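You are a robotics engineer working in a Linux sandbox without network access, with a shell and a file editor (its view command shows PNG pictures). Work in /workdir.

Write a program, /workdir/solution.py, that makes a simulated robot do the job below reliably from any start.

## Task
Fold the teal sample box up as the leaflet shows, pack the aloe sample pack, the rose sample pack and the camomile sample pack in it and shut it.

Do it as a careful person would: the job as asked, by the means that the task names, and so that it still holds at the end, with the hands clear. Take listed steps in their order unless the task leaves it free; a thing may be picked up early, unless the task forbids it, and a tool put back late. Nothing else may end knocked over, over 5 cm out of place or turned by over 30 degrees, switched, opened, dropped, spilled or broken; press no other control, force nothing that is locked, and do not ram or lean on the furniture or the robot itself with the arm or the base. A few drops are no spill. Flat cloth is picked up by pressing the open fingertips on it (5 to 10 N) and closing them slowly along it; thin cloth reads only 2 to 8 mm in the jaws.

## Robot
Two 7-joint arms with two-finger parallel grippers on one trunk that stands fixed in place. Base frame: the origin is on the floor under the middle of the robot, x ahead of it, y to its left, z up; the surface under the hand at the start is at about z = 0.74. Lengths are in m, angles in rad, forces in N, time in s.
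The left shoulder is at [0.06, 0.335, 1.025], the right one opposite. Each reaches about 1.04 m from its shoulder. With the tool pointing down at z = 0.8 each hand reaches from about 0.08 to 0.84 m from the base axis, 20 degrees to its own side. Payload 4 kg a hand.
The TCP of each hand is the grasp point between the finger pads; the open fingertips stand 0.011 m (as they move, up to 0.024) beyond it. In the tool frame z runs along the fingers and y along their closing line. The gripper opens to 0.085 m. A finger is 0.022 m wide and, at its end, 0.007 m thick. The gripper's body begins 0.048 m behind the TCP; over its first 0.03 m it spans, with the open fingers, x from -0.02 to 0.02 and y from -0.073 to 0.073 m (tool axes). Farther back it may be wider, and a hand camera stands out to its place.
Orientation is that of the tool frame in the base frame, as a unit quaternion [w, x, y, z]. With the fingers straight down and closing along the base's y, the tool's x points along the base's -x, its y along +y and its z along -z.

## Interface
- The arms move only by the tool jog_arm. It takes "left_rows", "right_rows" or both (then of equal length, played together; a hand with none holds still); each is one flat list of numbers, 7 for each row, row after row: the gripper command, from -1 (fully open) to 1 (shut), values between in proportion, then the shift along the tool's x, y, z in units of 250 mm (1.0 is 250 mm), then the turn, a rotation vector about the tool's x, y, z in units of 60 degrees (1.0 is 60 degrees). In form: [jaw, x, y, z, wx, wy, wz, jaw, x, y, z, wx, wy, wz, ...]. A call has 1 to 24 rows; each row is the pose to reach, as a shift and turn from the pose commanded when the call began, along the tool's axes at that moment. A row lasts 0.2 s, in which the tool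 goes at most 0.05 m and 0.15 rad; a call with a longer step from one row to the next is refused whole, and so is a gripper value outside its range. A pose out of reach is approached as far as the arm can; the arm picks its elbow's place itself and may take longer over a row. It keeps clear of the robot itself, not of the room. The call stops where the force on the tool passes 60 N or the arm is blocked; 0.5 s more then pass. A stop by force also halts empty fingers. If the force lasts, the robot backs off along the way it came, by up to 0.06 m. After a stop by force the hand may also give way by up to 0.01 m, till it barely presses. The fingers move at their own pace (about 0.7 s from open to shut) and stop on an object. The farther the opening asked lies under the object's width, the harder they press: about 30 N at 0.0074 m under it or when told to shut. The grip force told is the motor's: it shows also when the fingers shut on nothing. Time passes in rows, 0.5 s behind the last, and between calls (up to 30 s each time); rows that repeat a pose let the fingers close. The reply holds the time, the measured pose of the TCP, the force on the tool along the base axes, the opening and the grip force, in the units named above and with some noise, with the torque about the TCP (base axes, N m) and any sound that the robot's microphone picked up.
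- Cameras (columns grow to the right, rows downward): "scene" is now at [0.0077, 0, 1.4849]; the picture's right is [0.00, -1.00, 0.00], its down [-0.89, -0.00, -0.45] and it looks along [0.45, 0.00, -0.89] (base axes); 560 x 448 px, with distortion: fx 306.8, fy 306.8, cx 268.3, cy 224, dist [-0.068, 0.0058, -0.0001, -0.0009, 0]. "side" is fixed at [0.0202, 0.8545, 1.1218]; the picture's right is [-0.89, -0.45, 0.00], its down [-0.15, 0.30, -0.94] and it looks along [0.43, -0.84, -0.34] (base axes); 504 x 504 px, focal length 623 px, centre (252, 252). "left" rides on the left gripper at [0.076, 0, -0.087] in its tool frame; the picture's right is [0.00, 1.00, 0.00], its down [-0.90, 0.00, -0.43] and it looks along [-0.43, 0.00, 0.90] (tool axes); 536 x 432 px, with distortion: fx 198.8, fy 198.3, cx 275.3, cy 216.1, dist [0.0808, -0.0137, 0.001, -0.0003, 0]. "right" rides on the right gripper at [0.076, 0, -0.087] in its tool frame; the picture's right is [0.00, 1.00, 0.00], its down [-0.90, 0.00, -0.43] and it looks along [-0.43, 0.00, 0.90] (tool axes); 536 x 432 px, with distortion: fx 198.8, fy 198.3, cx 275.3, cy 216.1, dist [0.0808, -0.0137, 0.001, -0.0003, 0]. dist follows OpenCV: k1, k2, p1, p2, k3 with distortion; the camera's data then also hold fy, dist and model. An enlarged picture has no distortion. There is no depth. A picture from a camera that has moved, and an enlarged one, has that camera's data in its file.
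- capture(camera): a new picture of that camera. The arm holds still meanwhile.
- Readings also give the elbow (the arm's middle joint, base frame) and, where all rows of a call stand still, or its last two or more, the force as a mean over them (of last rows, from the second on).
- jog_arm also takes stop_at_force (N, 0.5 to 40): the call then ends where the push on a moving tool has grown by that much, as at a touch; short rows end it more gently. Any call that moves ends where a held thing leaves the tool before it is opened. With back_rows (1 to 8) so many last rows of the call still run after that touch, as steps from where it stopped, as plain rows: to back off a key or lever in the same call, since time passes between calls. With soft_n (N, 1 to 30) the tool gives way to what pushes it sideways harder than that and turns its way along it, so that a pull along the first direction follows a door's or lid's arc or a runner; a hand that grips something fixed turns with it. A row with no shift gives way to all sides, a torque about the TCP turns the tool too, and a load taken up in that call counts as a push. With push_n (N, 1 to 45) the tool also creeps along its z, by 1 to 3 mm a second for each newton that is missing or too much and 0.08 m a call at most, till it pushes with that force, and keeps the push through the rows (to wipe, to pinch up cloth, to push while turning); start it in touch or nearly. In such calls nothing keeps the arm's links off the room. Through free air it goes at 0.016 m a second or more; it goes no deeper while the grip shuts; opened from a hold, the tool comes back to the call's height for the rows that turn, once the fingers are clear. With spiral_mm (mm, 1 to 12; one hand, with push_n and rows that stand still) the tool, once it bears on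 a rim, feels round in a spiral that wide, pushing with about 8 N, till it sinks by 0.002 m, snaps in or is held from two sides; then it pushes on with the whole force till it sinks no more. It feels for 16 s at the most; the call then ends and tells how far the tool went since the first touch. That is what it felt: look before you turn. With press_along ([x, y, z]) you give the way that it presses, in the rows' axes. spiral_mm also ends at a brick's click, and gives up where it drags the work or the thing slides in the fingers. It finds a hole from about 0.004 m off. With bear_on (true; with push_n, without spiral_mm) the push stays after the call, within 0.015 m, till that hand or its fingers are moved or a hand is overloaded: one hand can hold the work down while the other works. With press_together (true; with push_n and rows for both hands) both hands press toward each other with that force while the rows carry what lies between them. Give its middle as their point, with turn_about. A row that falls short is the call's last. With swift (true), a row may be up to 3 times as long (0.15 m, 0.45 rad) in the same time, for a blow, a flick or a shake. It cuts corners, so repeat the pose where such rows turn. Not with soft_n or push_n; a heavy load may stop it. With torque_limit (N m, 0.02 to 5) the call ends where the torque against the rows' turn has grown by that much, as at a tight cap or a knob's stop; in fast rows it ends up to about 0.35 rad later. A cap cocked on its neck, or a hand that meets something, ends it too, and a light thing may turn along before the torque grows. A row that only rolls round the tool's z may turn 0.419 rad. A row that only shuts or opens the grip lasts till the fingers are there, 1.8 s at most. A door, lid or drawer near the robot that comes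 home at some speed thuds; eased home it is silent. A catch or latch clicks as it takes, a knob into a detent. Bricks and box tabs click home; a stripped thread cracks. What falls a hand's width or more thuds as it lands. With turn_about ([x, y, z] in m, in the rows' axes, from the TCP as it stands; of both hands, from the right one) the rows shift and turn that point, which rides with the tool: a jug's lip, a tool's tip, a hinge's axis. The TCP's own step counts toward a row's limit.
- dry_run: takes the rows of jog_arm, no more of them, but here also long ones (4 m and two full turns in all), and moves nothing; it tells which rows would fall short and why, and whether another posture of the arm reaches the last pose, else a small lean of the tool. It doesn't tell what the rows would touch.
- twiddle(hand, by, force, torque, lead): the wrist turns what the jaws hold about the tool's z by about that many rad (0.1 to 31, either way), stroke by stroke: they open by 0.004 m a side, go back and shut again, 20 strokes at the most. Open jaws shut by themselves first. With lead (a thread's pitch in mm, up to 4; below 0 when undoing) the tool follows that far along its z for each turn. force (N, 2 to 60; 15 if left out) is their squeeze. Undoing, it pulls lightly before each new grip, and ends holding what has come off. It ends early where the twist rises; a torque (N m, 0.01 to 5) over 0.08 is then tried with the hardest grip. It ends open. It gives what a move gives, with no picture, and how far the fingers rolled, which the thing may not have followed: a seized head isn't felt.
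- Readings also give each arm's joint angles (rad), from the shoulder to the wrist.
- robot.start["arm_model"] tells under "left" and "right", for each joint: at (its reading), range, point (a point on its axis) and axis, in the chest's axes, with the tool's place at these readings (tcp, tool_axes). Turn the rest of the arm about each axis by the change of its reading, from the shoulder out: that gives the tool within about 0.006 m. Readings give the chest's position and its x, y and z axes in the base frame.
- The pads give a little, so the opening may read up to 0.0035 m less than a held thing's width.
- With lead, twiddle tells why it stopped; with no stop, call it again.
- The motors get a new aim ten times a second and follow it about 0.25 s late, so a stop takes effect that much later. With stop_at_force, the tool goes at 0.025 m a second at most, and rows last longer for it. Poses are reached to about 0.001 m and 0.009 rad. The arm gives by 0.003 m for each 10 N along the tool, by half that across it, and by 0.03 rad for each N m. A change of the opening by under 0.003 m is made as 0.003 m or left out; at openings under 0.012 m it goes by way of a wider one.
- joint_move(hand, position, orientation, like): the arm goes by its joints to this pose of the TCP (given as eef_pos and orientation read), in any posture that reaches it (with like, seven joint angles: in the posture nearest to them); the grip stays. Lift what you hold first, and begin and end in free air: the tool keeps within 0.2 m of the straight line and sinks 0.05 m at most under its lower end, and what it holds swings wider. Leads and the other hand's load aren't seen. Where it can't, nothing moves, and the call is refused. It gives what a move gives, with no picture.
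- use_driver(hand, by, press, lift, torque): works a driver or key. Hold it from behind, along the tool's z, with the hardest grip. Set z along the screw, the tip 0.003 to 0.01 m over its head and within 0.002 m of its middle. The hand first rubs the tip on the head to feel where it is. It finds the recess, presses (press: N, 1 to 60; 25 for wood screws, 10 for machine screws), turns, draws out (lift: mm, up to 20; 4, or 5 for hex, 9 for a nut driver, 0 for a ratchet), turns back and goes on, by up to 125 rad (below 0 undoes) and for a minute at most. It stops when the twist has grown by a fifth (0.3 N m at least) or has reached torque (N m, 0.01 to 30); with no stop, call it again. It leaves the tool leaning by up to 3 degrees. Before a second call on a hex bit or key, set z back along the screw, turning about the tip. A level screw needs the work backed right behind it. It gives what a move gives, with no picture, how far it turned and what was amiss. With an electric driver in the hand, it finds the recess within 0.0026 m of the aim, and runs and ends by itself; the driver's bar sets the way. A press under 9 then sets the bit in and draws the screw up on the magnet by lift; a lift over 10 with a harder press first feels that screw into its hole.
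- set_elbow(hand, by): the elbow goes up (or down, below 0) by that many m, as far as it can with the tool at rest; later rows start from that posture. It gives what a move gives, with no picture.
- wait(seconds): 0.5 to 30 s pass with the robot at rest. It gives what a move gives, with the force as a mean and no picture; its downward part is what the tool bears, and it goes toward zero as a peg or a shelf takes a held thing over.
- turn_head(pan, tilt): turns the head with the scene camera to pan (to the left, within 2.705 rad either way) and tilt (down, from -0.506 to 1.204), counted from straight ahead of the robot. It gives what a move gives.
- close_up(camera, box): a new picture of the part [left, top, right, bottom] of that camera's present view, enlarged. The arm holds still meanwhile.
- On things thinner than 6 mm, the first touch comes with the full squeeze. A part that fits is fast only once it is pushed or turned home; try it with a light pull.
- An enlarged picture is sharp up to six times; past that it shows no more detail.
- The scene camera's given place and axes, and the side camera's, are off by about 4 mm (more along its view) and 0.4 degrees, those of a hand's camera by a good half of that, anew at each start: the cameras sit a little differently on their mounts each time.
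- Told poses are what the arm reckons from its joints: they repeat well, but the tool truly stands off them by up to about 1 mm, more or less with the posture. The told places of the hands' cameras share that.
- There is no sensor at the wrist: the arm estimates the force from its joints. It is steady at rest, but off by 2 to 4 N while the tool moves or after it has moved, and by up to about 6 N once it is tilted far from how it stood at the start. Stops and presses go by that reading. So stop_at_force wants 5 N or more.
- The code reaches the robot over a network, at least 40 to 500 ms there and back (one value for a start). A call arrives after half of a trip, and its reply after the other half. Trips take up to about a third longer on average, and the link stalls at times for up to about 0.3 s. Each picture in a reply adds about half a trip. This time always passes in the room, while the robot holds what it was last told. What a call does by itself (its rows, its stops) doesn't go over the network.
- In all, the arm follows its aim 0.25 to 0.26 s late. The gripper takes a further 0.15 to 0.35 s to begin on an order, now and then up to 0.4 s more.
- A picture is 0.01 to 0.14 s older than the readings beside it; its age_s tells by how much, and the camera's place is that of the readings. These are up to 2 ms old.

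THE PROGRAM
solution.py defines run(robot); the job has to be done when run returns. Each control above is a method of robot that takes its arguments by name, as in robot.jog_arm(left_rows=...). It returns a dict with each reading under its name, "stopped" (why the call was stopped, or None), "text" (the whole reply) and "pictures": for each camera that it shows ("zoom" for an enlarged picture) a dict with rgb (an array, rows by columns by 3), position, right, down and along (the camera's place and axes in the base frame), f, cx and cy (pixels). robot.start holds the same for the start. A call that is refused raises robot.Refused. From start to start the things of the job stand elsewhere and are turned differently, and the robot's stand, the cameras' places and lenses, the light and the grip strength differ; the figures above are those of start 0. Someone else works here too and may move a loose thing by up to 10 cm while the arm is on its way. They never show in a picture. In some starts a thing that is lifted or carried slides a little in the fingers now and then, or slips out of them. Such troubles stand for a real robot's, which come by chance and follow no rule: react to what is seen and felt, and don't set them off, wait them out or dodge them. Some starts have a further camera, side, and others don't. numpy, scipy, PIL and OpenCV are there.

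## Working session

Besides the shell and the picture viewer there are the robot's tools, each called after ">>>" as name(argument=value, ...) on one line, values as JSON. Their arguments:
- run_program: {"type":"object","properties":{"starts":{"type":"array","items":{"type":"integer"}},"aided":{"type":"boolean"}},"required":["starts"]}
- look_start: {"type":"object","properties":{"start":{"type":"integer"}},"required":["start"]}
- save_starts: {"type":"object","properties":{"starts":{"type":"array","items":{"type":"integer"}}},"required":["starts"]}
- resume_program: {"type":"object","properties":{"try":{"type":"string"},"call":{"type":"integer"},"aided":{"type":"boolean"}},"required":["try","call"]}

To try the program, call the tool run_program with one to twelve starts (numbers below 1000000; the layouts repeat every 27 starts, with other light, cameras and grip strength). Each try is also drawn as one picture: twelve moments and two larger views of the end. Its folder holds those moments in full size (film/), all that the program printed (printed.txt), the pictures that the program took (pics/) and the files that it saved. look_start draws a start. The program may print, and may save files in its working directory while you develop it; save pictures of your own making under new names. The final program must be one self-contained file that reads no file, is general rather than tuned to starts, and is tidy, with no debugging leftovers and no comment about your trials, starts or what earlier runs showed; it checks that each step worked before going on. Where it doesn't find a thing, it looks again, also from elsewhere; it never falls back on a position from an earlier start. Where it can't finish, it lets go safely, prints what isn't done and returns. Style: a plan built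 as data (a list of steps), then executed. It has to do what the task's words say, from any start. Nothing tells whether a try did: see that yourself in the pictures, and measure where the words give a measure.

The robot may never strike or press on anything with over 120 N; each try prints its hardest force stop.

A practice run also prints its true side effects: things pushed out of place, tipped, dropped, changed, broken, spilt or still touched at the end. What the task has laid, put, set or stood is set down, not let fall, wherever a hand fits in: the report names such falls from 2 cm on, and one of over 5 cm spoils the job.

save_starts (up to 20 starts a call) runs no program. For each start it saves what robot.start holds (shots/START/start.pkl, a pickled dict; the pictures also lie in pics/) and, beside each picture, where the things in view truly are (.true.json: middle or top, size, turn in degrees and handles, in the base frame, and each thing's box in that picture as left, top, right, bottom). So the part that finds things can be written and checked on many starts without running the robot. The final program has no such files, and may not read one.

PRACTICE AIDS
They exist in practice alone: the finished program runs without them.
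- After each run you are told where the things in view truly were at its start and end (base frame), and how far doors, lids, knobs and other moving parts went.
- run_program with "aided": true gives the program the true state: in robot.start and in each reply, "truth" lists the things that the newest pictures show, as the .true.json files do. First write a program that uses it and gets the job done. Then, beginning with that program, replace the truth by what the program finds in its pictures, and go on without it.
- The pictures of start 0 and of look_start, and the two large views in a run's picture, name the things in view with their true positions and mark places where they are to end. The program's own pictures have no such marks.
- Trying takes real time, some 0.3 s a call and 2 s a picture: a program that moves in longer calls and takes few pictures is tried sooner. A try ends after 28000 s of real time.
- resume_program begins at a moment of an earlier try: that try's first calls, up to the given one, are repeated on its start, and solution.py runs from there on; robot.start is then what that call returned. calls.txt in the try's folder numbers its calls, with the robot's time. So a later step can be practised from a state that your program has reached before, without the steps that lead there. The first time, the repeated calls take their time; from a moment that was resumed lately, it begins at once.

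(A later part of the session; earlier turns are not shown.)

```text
truly, at the start (base frame, m): teal sample box middle [0.403, 0.235, 0.741], turned -26.0 degrees; aloe sample pack middle [0.342, -0.119, 0.752], turned -98.0 degrees; teal sample box inside top [0.404, 0.237, 0.743], turned -26.0 degrees; rose sample pack middle [0.46, -0.118, 0.752], turned -102.0 degrees; camomile sample pack middle [0.587, -0.096, 0.752], turned -119.0 degrees; teal sample box front wall middle [0.354, 0.135, 0.741], turned to -0.0 degrees (shut 90.0, open 0.0); teal sample box right side middle [0.517, 0.179, 0.741], turned to 0.0 degrees (shut 90.0, open 0.0); teal sample box right front ear middle [0.467, 0.078, 0.741], turned to -0.0 degrees (shut 90.0, open 0.0); teal sample box wall top middle [0.342, 0.11, 0.741], turned to -0.0 degrees (shut 90.0, open 0.0); teal sample box inner wall middle [0.33, 0.086, 0.741], turned to -0.0 degrees (shut 90.0, open 0.0); teal sample box back wall middle [0.453, 0.335, 0.741], turned to -0.0 degrees (shut 90.0, open 0.0); teal sample box right back ear middle [0.565, 0.279, 0.741], turned to 0.0 degrees (shut 90.0, open 0.0); teal sample box left side middle [0.29, 0.291, 0.741], turned to 0.0 degrees (shut 90.0, open 0.0); teal sample box left front ear middle [0.241, 0.19, 0.741], turned to -0.0 degrees (shut 90.0, open 0.0); teal sample box left back ear middle [0.339, 0.39, 0.741], turned to 0.0 degrees (shut 90.0, open 0.0); teal sample box lid middle [0.5, 0.43, 0.741], turned to 0.0 degrees (shut 90.0, open 0.0)
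truly, at the end (base frame, m): teal sample box middle [0.432, 0.121, 0.741], turned -1.0 degrees; aloe sample pack middle [0.409, 0.085, 0.754]; teal sample box inside top [0.432, 0.122, 0.743], turned -1.0 degrees; rose sample pack middle [0.408, 0.162, 0.754]; camomile sample pack middle [0.492, 0.121, 0.754]; teal sample box wall top middle [0.43, 0.037, 0.791], turned to 86.9 degrees (shut 90.0, open 0.0); teal sample box front wall middle [0.43, 0.034, 0.766], turned to 89.4 degrees (shut 90.0, open 0.0); teal sample box inner wall middle [0.43, 0.041, 0.767], turned to 92.3 degrees (shut 90.0, open 0.0); teal sample box lid flap middle [0.431, 0.045, 0.767], turned to 86.1 degrees (shut 90.0, open 0.0); teal sample box back wall middle [0.434, 0.208, 0.766], turned to 87.5 degrees (shut 90.0, open 0.0); teal sample box right front ear middle [0.503, 0.036, 0.766], turned to 89.6 degrees (shut 90.0, open 0.0); teal sample box left front ear middle [0.358, 0.039, 0.766], turned to 89.6 degrees (shut 90.0, open 0.0); teal sample box left back ear middle [0.359, 0.205, 0.766], turned to 89.4 degrees (shut 90.0, open 0.0); teal sample box right back ear middle [0.507, 0.203, 0.766], turned to 89.4 degrees (shut 90.0, open 0.0); teal sample box lid middle [0.432, 0.128, 0.789], turned to 93.6 degrees (shut 90.0, open 0.0); teal sample box right side middle [0.533, 0.119, 0.766], turned to 90.0 degrees (shut 90.0, open 0.0)
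truly, parts that move: teal sample box front wall turns from 90 (shut) to 0 (open) degrees: -0 at the start, -0 to 90.5 on the way, 89.4 at the end; teal sample box right side turns from 90 (shut) to 0 (open) degrees: 0 at the start, 0 to 152.8 on the way, 90 at the end; teal sample box right front ear turns from 90 (shut) to 0 (open) degrees: -0 at the start, -51 to 126.2 on the way, 89.6 at the end; teal sample box wall top turns from 90 (shut) to 0 (open) degrees: -0 at the start, -0 to 98.7 on the way, 86.9 at the end; teal sample box inner wall turns from 90 (shut) to 0 (open) degrees: -0 at the start, -0 to 108.8 on the way, 92.3 at the end; teal sample box back wall turns from 90 (shut) to 0 (open) degrees: -0 at the start, -0 to 90.6 on the way, 87.5 at the end; teal sample box right back ear turns from 90 (shut) to 0 (open) degrees: 0 at the start, -51 to 153.3 on the way, 89.4 at the end; teal sample box left side turns from 90 (shut) to 0 (open) degrees: 0 at the start, 0 to 149.4 on the way, 89.9 at the end
The box is folded, packed and shut.

start 1464: the program ran to its end; ended at 483 s after 251 calls; force stops 0; side effects: none; picture: runs/053_start1464/film.png
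truly, at the start (base frame, m): teal sample box middle [0.59, 0.086, 0.741], turned -5.0 degrees; aloe sample pack middle [0.447, -0.202, 0.752], turned -97.0 degrees; teal sample box inside top [0.59, 0.088, 0.743], turned -5.0 degrees; rose sample pack middle [0.536, -0.171, 0.752], turned -98.0 degrees; camomile sample pack middle [0.659, -0.203, 0.752], turned -113.0 degrees; teal sample box left back ear middle [0.473, 0.207, 0.741], turned to 0.0 degrees (shut 90.0, open 0.0); teal sample box left side middle [0.464, 0.096, 0.741], turned to 0.0 degrees (shut 90.0, open 0.0); teal sample box back wall middle [0.599, 0.197, 0.741], turned to -0.0 degrees (shut 90.0, open 0.0); teal sample box left lid wing middle [0.492, 0.315, 0.741], turned to 0.0 degrees (shut 90.0, open 0.0); teal sample box lid middle [0.608, 0.302, 0.741], turned to 0.0 degrees (shut 90.0, open 0.0); teal sample box left front ear middle [0.455, -0.016, 0.741], turned to -0.0 degrees (shut 90.0, open 0.0); teal sample box front wall middle [0.581, -0.025, 0.741], turned to -0.0 degrees (shut 90.0, open 0.0); teal sample box right back ear middle [0.724, 0.186, 0.741], turned to 0.0 degrees (shut 90.0, open 0.0); teal sample box right side middle [0.716, 0.076, 0.741], turned to 0.0 degrees (shut 90.0, open 0.0); teal sample box wall top middle [0.578, -0.053, 0.741], turned to -0.0 degrees (shut 90.0, open 0.0); teal sample box inner wall middle [0.576, -0.08, 0.741], turned to -0.0 degrees (shut 90.0, open 0.0)
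truly, at the end (base frame, m): teal sample box middle [0.493, 0.126, 0.741], turned 0.0 degrees; aloe sample pack middle [0.46, 0.093, 0.754]; teal sample box inside top [0.493, 0.128, 0.743], turned 0.0 degrees; rose sample pack middle [0.462, 0.168, 0.754]; camomile sample pack middle [0.549, 0.13, 0.754]; teal sample box wall top middle [0.493, 0.042, 0.791], turned to 85.7 degrees (shut 90.0, open 0.0); teal sample box front wall middle [0.493, 0.039, 0.766], turned to 89.4 degrees (shut 90.0, open 0.0); teal sample box inner wall middle [0.493, 0.046, 0.767], turned to 93.4 degrees (shut 90.0, open 0.0); teal sample box lid flap middle [0.493, 0.051, 0.77], turned to 86.9 degrees (shut 90.0, open 0.0); teal sample box back wall middle [0.493, 0.214, 0.766], turned to 87.4 degrees (shut 90.0, open 0.0); teal sample box left front ear middle [0.42, 0.043, 0.766], turned to 89.6 degrees (shut 90.0, open 0.0); teal sample box right front ear middle [0.565, 0.042, 0.766], turned to 89.6 degrees (shut 90.0, open 0.0); teal sample box left back ear middle [0.419, 0.21, 0.766], turned to 89.4 degrees (shut 90.0, open 0.0); teal sample box right back ear middle [0.567, 0.209, 0.766], turned to 89.4 degrees (shut 90.0, open 0.0); teal sample box lid middle [0.493, 0.133, 0.79], turned to 92.7 degrees (shut 90.0, open 0.0); teal sample box left lid wing middle [0.396, 0.13, 0.771], turned to 89.4 degrees (shut 90.0, open 0.0)
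truly, parts that move: teal sample box left back ear turns from 90 (shut) to 0 (open) degrees: 0 at the start, -36.7 to 151.6 on the way, 89.4 at the end; teal sample box left side turns from 90 (shut) to 0 (open) degrees: 0 at the start, 0 to 149.1 on the way, 89.9 at the end; teal sample box back wall turns from 90 (shut) to 0 (open) degrees: -0 at the start, -0 to 90.6 on the way, 87.4 at the end; teal sample box left lid wing turns from 90 (shut) to 0 (open) degrees: 0 at the start, -0.1 to 158.8 on the way, 89.4 at the end; teal sample box lid turns from 90 (shut) to 0 (open) degrees: 0 at the start, -2.7 to 92.7 on the way, 92.7 at the end; teal sample box left front ear turns from 90 (shut) to 0 (open) degrees: -0 at the start, -36.7 to 128 on the way, 89.6 at the end; teal sample box front wall turns from 90 (shut) to 0 (open) degrees: -0 at the start, -0 to 90.5 on the way, 89.4 at the end; teal sample box right back ear turns from 90 (shut) to 0 (open) degrees: 0 at the start, -37.8 to 152.3 on the way, 89.4 at the end
The box is folded, packed and shut.

start 1494: the program ran to its end; ended at 596 s after 252 calls; force stops 0; side effects: none; picture: runs/053_start1494/film.png
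truly, at the start (base frame, m): teal sample box middle [0.415, 0.18, 0.741], turned -8.0 degrees; aloe sample pack middle [0.27, -0.187, 0.752], turned -78.0 degrees; teal sample box inside top [0.416, 0.182, 0.743], turned -8.0 degrees; rose sample pack middle [0.388, -0.115, 0.752], turned -112.0 degrees; camomile sample pack middle [0.588, -0.055, 0.752], turned -121.0 degrees; teal sample box front wall middle [0.399, 0.07, 0.741], turned to -0.0 degrees (shut 90.0, open 0.0); teal sample box right side middle [0.54, 0.162, 0.741], turned to 0.0 degrees (shut 90.0, open 0.0); teal sample box back wall middle [0.432, 0.29, 0.741], turned to -0.0 degrees (shut 90.0, open 0.0); teal sample box inner wall middle [0.391, 0.015, 0.741], turned to -0.0 degrees (shut 90.0, open 0.0); teal sample box right front ear middle [0.524, 0.05, 0.741], turned to -0.0 degrees (shut 90.0, open 0.0); teal sample box wall top middle [0.395, 0.042, 0.741], turned to -0.0 degrees (shut 90.0, open 0.0); teal sample box left side middle [0.291, 0.199, 0.741], turned to 0.0 degrees (shut 90.0, open 0.0); teal sample box right back ear middle [0.556, 0.271, 0.741], turned to 0.0 degrees (shut 90.0, open 0.0); teal sample box left front ear middle [0.274, 0.087, 0.741], turned to -0.0 degrees (shut 90.0, open 0.0); teal sample box left back ear middle [0.307, 0.308, 0.741], turned to 0.0 degrees (shut 90.0, open 0.0); teal sample box lid middle [0.447, 0.395, 0.741], turned to 0.0 degrees (shut 90.0, open 0.0)
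truly, at the end (base frame, m): teal sample box middle [0.432, 0.137, 0.741], turned 0.0 degrees; aloe sample pack middle [0.407, 0.104, 0.754]; teal sample box inside top [0.432, 0.139, 0.743], turned 0.0 degrees; rose sample pack middle [0.405, 0.181, 0.754]; camomile sample pack middle [0.49, 0.139, 0.754]; teal sample box wall top middle [0.431, 0.054, 0.791], turned to 86.4 degrees (shut 90.0, open 0.0); teal sample box front wall middle [0.431, 0.05, 0.766], turned to 89.4 degrees (shut 90.0, open 0.0); teal sample box inner wall middle [0.431, 0.058, 0.767], turned to 92.7 degrees (shut 90.0, open 0.0); teal sample box lid flap middle [0.431, 0.062, 0.768], turned to 86.5 degrees (shut 90.0, open 0.0); teal sample box back wall middle [0.432, 0.225, 0.766], turned to 87.5 degrees (shut 90.0, open 0.0); teal sample box right front ear middle [0.503, 0.053, 0.766], turned to 89.6 degrees (shut 90.0, open 0.0); teal sample box left front ear middle [0.359, 0.054, 0.766], turned to 89.6 degrees (shut 90.0, open 0.0); teal sample box left back ear middle [0.358, 0.221, 0.766], turned to 89.4 degrees (shut 90.0, open 0.0); teal sample box right back ear middle [0.506, 0.22, 0.766], turned to 89.4 degrees (shut 90.0, open 0.0); teal sample box lid middle [0.432, 0.144, 0.79], turned to 93.2 degrees (shut 90.0, open 0.0); teal sample box right lid wing middle [0.528, 0.141, 0.771], turned to 90.9 degrees (shut 90.0, open 0.0)
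truly, parts that move: teal sample box front wall turns from 90 (shut) to 0 (open) degrees: -0 at the start, -0 to 90.6 on the way, 89.4 at the end; teal sample box right side turns from 90 (shut) to 0 (open) degrees: 0 at the start, 0 to 154.7 on the way, 89.8 at the end; teal sample box back wall turns from 90 (shut) to 0 (open) degrees: -0 at the start, -0 to 90.6 on the way, 87.5 at the end; teal sample box inner wall turns from 90 (shut) to 0 (open) degrees: -0 at the start, -0 to 103.1 on the way, 92.7 at the end; teal sample box right front ear turns from 90 (shut) to 0 (open) degrees: -0 at the start, -57.5 to 127.5 on the way, 89.6 at the end; teal sample box wall top turns from 90 (shut) to 0 (open) degrees: -0 at the start, -0 to 98.6 on the way, 86.4 at the end; teal sample box left side turns from 90 (shut) to 0 (open) degrees: 0 at the start, 0 to 150.3 on the way, 89.8 at the end; teal sample box right back ear turns from 90 (shut) to 0 (open) degrees: 0 at the start, -57.4 to 152.2 on the way, 89.4 at the end
The box is folded, packed and shut.

start 1530: the program ran to its end; ended at 476 s after 250 calls; force stops 0; side effects: none; picture: runs/053_start1530/film.png
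truly, at the start (base frame, m): teal sample box middle [0.467, 0.195, 0.741], turned -10.0 degrees; aloe sample pack middle [0.359, -0.168, 0.752], turned -86.0 degrees; teal sample box inside top [0.468, 0.197, 0.743], turned -10.0 degrees; rose sample pack middle [0.444, -0.119, 0.752], turned -108.0 degrees; camomile sample pack middle [0.561, -0.159, 0.752], turned -81.0 degrees; teal sample box back wall middle [0.486, 0.304, 0.741], turned to -0.0 degrees (shut 90.0, open 0.0); teal sample box right side middle [0.592, 0.173, 0.741], turned to 0.0 degrees (shut 90.0, open 0.0); teal sample box right back ear middle [0.61, 0.282, 0.741], turned to 0.0 degrees (shut 90.0, open 0.0); teal sample box left side middle [0.343, 0.217, 0.741], turned to 0.0 degrees (shut 90.0, open 0.0); teal sample box left back ear middle [0.362, 0.326, 0.741], turned to 0.0 degrees (shut 90.0, open 0.0); teal sample box front wall middle [0.448, 0.085, 0.741], turned to -0.0 degrees (shut 90.0, open 0.0); teal sample box lid middle [0.505, 0.409, 0.741], turned to 0.0 degrees (shut 90.0, open 0.0); teal sample box inner wall middle [0.439, 0.031, 0.741], turned to -0.0 degrees (shut 90.0, open 0.0); teal sample box wall top middle [0.443, 0.058, 0.741], turned to -0.0 degrees (shut 90.0, open 0.0); teal sample box right front ear middle [0.572, 0.062, 0.741], turned to -0.0 degrees (shut 90.0, open 0.0); teal sample box right lid wing middle [0.62, 0.392, 0.741], turned to 0.0 degrees (shut 90.0, open 0.0)
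truly, at the end (base frame, m): teal sample box middle [0.43, 0.122, 0.741], turned 0.0 degrees; aloe sample pack middle [0.403, 0.092, 0.754]; teal sample box inside top [0.43, 0.124, 0.743], turned 0.0 degrees; rose sample pack middle [0.401, 0.164, 0.754]; camomile sample pack middle [0.485, 0.128, 0.754]; teal sample box wall top middle [0.43, 0.038, 0.791], turned to 86.4 degrees (shut 90.0, open 0.0); teal sample box front wall middle [0.43, 0.035, 0.766], turned to 89.4 degrees (shut 90.0, open 0.0); teal sample box inner wall middle [0.43, 0.042, 0.767], turned to 92.7 degrees (shut 90.0, open 0.0); teal sample box lid flap middle [0.43, 0.047, 0.769], turned to 86.6 degrees (shut 90.0, open 0.0); teal sample box back wall middle [0.43, 0.21, 0.766], turned to 87.4 degrees (shut 90.0, open 0.0); teal sample box right front ear middle [0.502, 0.039, 0.766], turned to 89.6 degrees (shut 90.0, open 0.0); teal sample box left front ear middle [0.358, 0.039, 0.766], turned to 89.6 degrees (shut 90.0, open 0.0); teal sample box left back ear middle [0.356, 0.205, 0.766], turned to 89.4 degrees (shut 90.0, open 0.0); teal sample box right back ear middle [0.504, 0.205, 0.766], turned to 89.4 degrees (shut 90.0, open 0.0); teal sample box lid middle [0.43, 0.129, 0.79], turned to 93.1 degrees (shut 90.0, open 0.0); teal sample box right lid wing middle [0.527, 0.126, 0.771], turned to 88.6 degrees (shut 90.0, open 0.0)
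truly, parts that move: teal sample box back wall turns from 90 (shut) to 0 (open) degrees: -0 at the start, -0.2 to 90.6 on the way, 87.4 at the end; teal sample box right side turns from 90 (shut) to 0 (open) degrees: 0 at the start, 0 to 154 on the way, 90.1 at the end; teal sample box right back ear turns from 90 (shut) to 0 (open) degrees: 0 at the start, -55 to 151.9 on the way, 89.4 at the end; teal sample box left side turns from 90 (shut) to 0 (open) degrees: 0 at the start, 0 to 147.9 on the way, 90 at the end; teal sample box left back ear turns from 90 (shut) to 0 (open) degrees: 0 at the start, -31.9 to 137.5 on the way, 89.4 at the end; teal sample box front wall turns from 90 (shut) to 0 (open) degrees: -0 at the start, -0 to 90.6 on the way, 89.4 at the end; teal sample box lid turns from 90 (shut) to 0 (open) degrees: 0 at the start, -2.9 to 93.1 on the way, 93.1 at the end; teal sample box inner wall turns from 90 (shut) to 0 (open) degrees: -0 at the start, -0 to 109.1 on the way, 92.7 at the end
The box is folded, packed and shut.
```

```bash
cd /workdir && ls -la solution.py && wc -l solution.py && python3 -m py_compile solution.py && echo compiled && grep -nE "truth|open\(|imwrite|np\.save|pickle|imread" solution.py | head; ls runs | tail -14; ls runs/053_start1530
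```

```text
-rw-r--r-- 1 agent agent 68176 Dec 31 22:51 solution.py
1467 solution.py
compiled
052_start5067
052_start5068
053_start1203
053_start1232
053_start1261
053_start1290
053_start1319
053_start1348
053_start1377
053_start1406
053_start1435
053_start1464
053_start1494
053_start1530
calls.txt
film
film.png
pics
printed.txt
solution.py
```

View /workdir/runs/053_start1530/film.png

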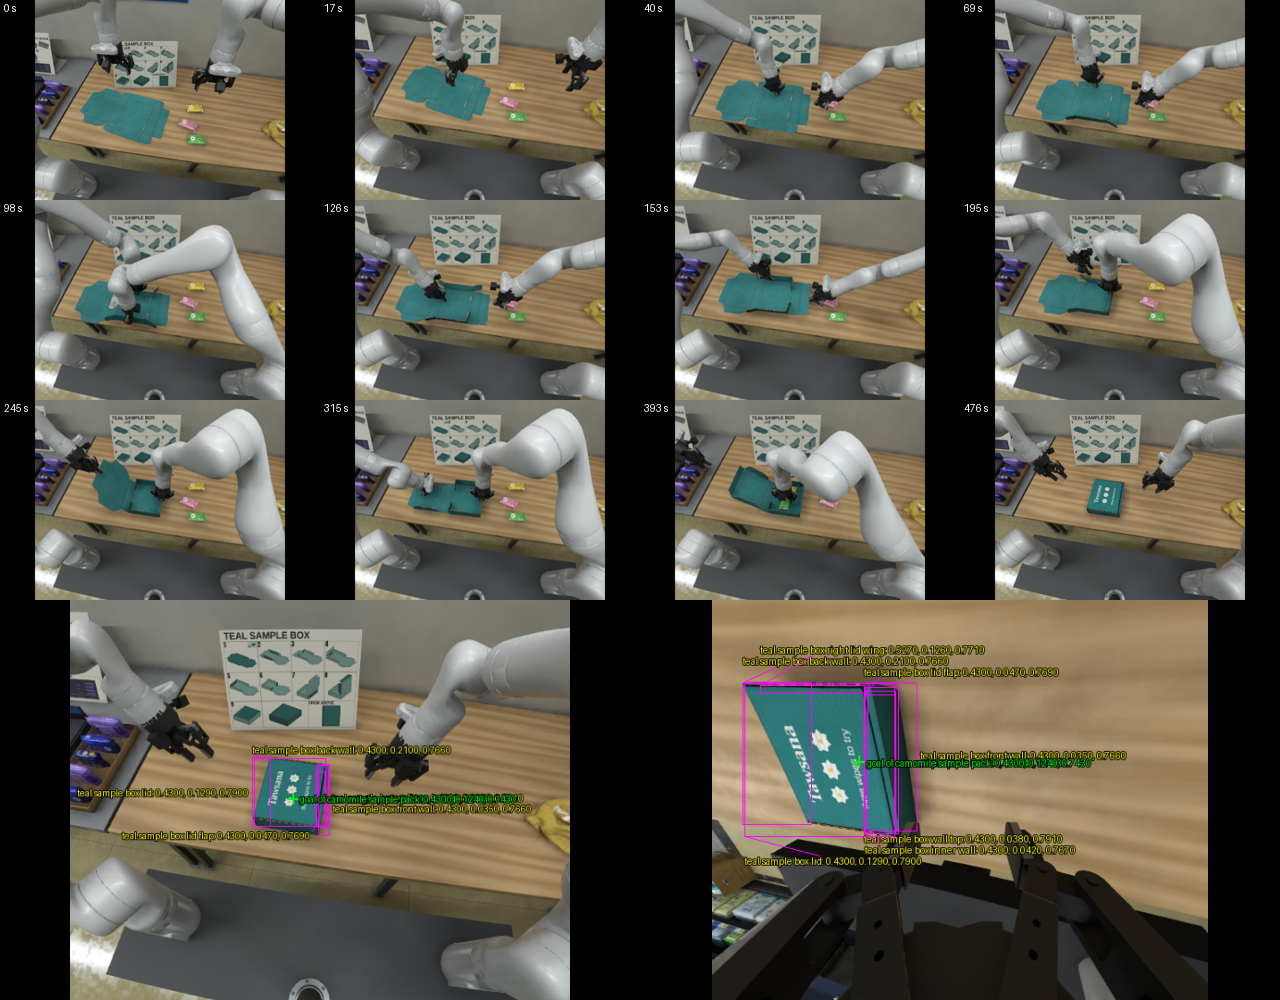

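```bash
cd /workdir && cmp solution.py runs/053_start1530/solution.py && echo "same file as run 053"; ls runs | sed 's/.*_start//' | sort -n | uniq | tr '\n' ' '; echo; ls shots 2>/dev/null | sort -n | tr '\n' ' '
```

```text
same file as run 053
0 3 6 7 8 13 14 17 20 23 24 26 108 112 133 271 299 329 358 387 416 444 472 501 529 557 585 613 642 671 701 815 837 867 895 924 953 982 1009 1013 1046 1075 1104 1132 1203 1232 1261 1290 1319 1348 1377 1406 1435 1464 1494 1530 2047 5002 5014 5067 5068 30011 
0 1 2 3 4 5 6 7 8 9 10 11 12 13 14 15 16 17 18 19 20 21 22 23 24 25 26 5000 5001 5002 5003 5004 5005 5006 5007 5008 5009 5010 5011 5012 5013 5014 5015 5016 5017 5018 5019 5020 5021 5022 5023 5024 5025 5026 5027 5028 5029 5030 5031 5032 5033 5034 5035 5036 5037 5038 5039 5040 5041 5042 5043 5044 5045 5046 5047 5048 5049 5050 5051 5052 5053 5054 5055 5056 5057 5058 5059 5060 5061 5062 5063 5064 5065 5066 5067 5068 5069 5070 5071 5072 5073 5074 5075 5076 5077 5078 5079 
```

>>> run_program(starts=[23])

```text
start 23: the program ran to its end; ended at 477 s after 250 calls; force stops 0; side effects: none; picture: runs/054_start23/film.png
truly, at the start (base frame, m): teal sample box middle [0.462, 0.136, 0.741], turned -26.0 degrees; aloe sample pack middle [0.388, -0.213, 0.752], turned -68.0 degrees; teal sample box inside top [0.462, 0.137, 0.743], turned -26.0 degrees; rose sample pack middle [0.498, -0.17, 0.752], turned -68.0 degrees; camomile sample pack middle [0.677, -0.106, 0.752], turned -74.0 degrees; teal sample box back wall middle [0.51, 0.235, 0.741], turned to -0.0 degrees (shut 90.0, open 0.0); teal sample box left back ear middle [0.397, 0.29, 0.741], turned to 0.0 degrees (shut 90.0, open 0.0); teal sample box lid middle [0.557, 0.331, 0.741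], turned to 0.0 degrees (shut 90.0, open 0.0); teal sample box left lid wing middle [0.454, 0.385, 0.741], turned to 0.0 degrees (shut 90.0, open 0.0); teal sample box left side middle [0.348, 0.191, 0.741], turned to 0.0 degrees (shut 90.0, open 0.0); teal sample box right back ear middle [0.623, 0.18, 0.741], turned to 0.0 degrees (shut 90.0, open 0.0); teal sample box right lid wing middle [0.663, 0.282, 0.741], turned to 0.0 degrees (shut 90.0, open 0.0); teal sample box right side middle [0.575, 0.08, 0.741], turned to 0.0 degrees (shut 90.0, open 0.0); teal sample box lid flap middle [0.602, 0.422, 0.741], turned to 0.0 degrees (shut 90.0, open 0.0); teal sample box right front ear middle [0.525, -0.021, 0.741], turned to -0.0 degrees (shut 90.0, open 0.0); teal sample box front wall middle [0.413, 0.036, 0.741], turned to -0.0 degrees (shut 90.0, open 0.0)
truly, at the end (base frame, m): teal sample box middle [0.436, 0.13, 0.741], turned -1.0 degrees; aloe sample pack middle [0.407, 0.098, 0.754]; teal sample box inside top [0.436, 0.132, 0.743], turned -1.0 degrees; rose sample pack middle [0.406, 0.173, 0.754]; camomile sample pack middle [0.493, 0.135, 0.754]; teal sample box wall top middle [0.435, 0.047, 0.791], turned to 89.0 degrees (shut 90.0, open 0.0); teal sample box front wall middle [0.435, 0.043, 0.766], turned to 89.4 degrees (shut 90.0, open 0.0); teal sample box inner wall middle [0.435, 0.05, 0.767], turned to 90.2 degrees (shut 90.0, open 0.0); teal sample box lid flap middle [0.435, 0.055, 0.767], turned to 86.0 degrees (shut 90.0, open 0.0); teal sample box back wall middle [0.437, 0.218, 0.766], turned to 87.5 degrees (shut 90.0, open 0.0); teal sample box right front ear middle [0.507, 0.046, 0.766], turned to 89.6 degrees (shut 90.0, open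 0.0); teal sample box left front ear middle [0.363, 0.048, 0.766], turned to 89.6 degrees (shut 90.0, open 0.0); teal sample box left back ear middle [0.363, 0.214, 0.766], turned to 89.4 degrees (shut 90.0, open 0.0); teal sample box right back ear middle [0.511, 0.213, 0.766], turned to 89.4 degrees (shut 90.0, open 0.0); teal sample box lid middle [0.436, 0.137, 0.789], turned to 93.7 degrees (shut 90.0, open 0.0); teal sample box right side middle [0.538, 0.129, 0.766], turned to 89.9 degrees (shut 90.0, open 0.0)
truly, parts that move: teal sample box back wall turns from 90 (shut) to 0 (open) degrees: -0 at the start, -0.1 to 90.6 on the way, 87.5 at the end; teal sample box left back ear turns from 90 (shut) to 0 (open) degrees: 0 at the start, -46.2 to 153.5 on the way, 89.4 at the end; teal sample box lid turns from 90 (shut) to 0 (open) degrees: 0 at the start, -2.6 to 93.7 on the way, 93.7 at the end; teal sample box left lid wing turns from 90 (shut) to 0 (open) degrees: 0 at the start, 0 to 158.9 on the way, 89.4 at the end; teal sample box left side turns from 90 (shut) to 0 (open) degrees: 0 at the start, 0 to 151.5 on the way, 89.7 at the end; teal sample box right back ear turns from 90 (shut) to 0 (open) degrees: 0 at the start, -43.6 to 151.4 on the way, 89.4 at the end; teal sample box right lid wing turns from 90 (shut) to 0 (open) degrees: 0 at the start, 0 to 156.8 on the way, 88.3 at the end; teal sample box right side turns from 90 (shut) to 0 (open) degrees: 0 at the start, 0 to 150.9 on the way, 89.9 at the end
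The box is folded, packed and shut.
```

View /workdir/runs/054_start23/film.png

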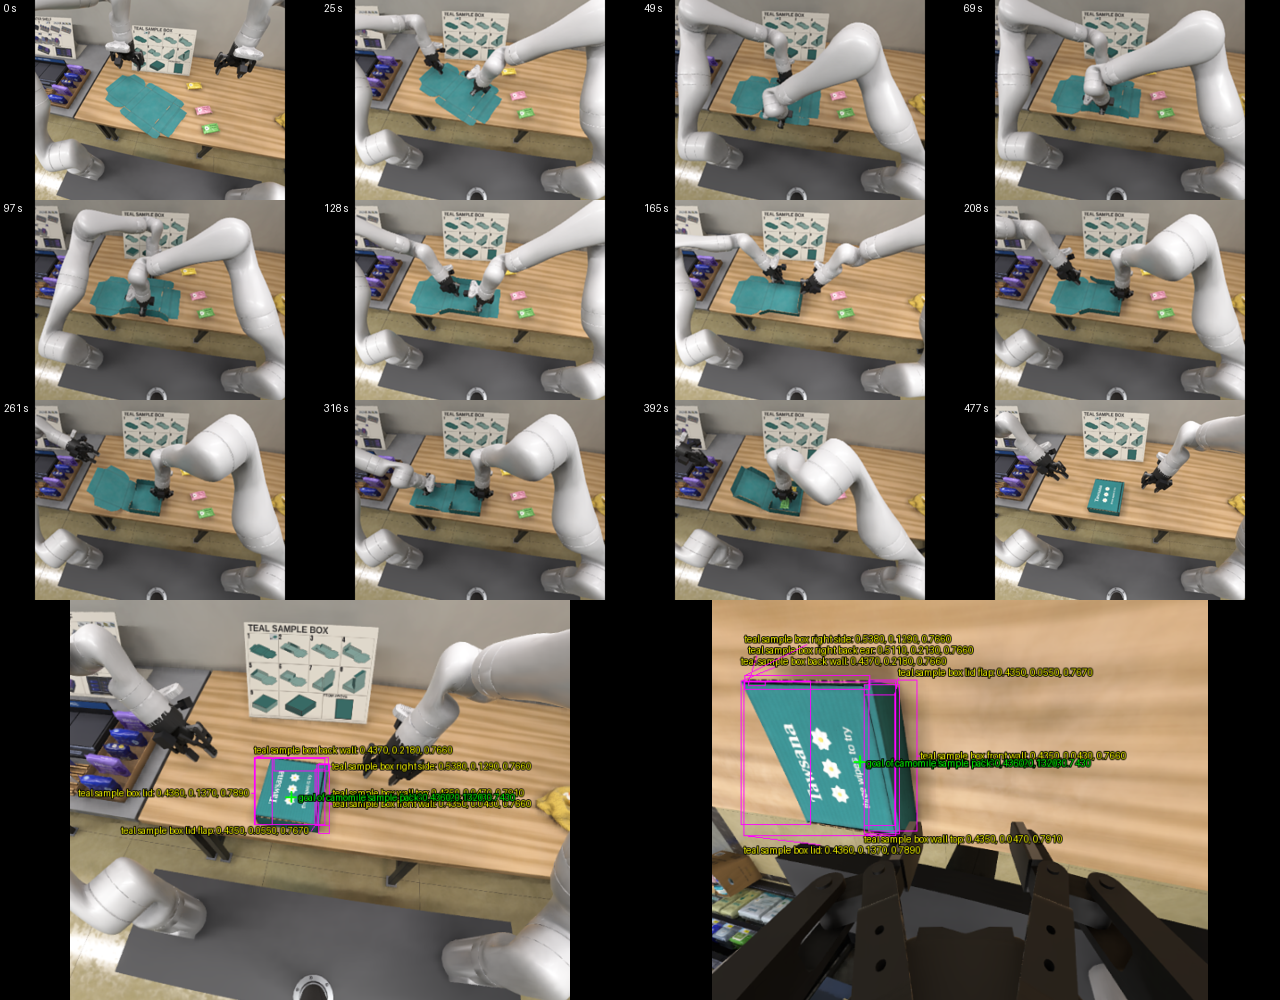

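```bash
cd /workdir && cmp solution.py runs/054_start23/solution.py && echo same; cat runs/054_start23/printed.txt
```

```text
same
The box is folded, packed and shut.
```

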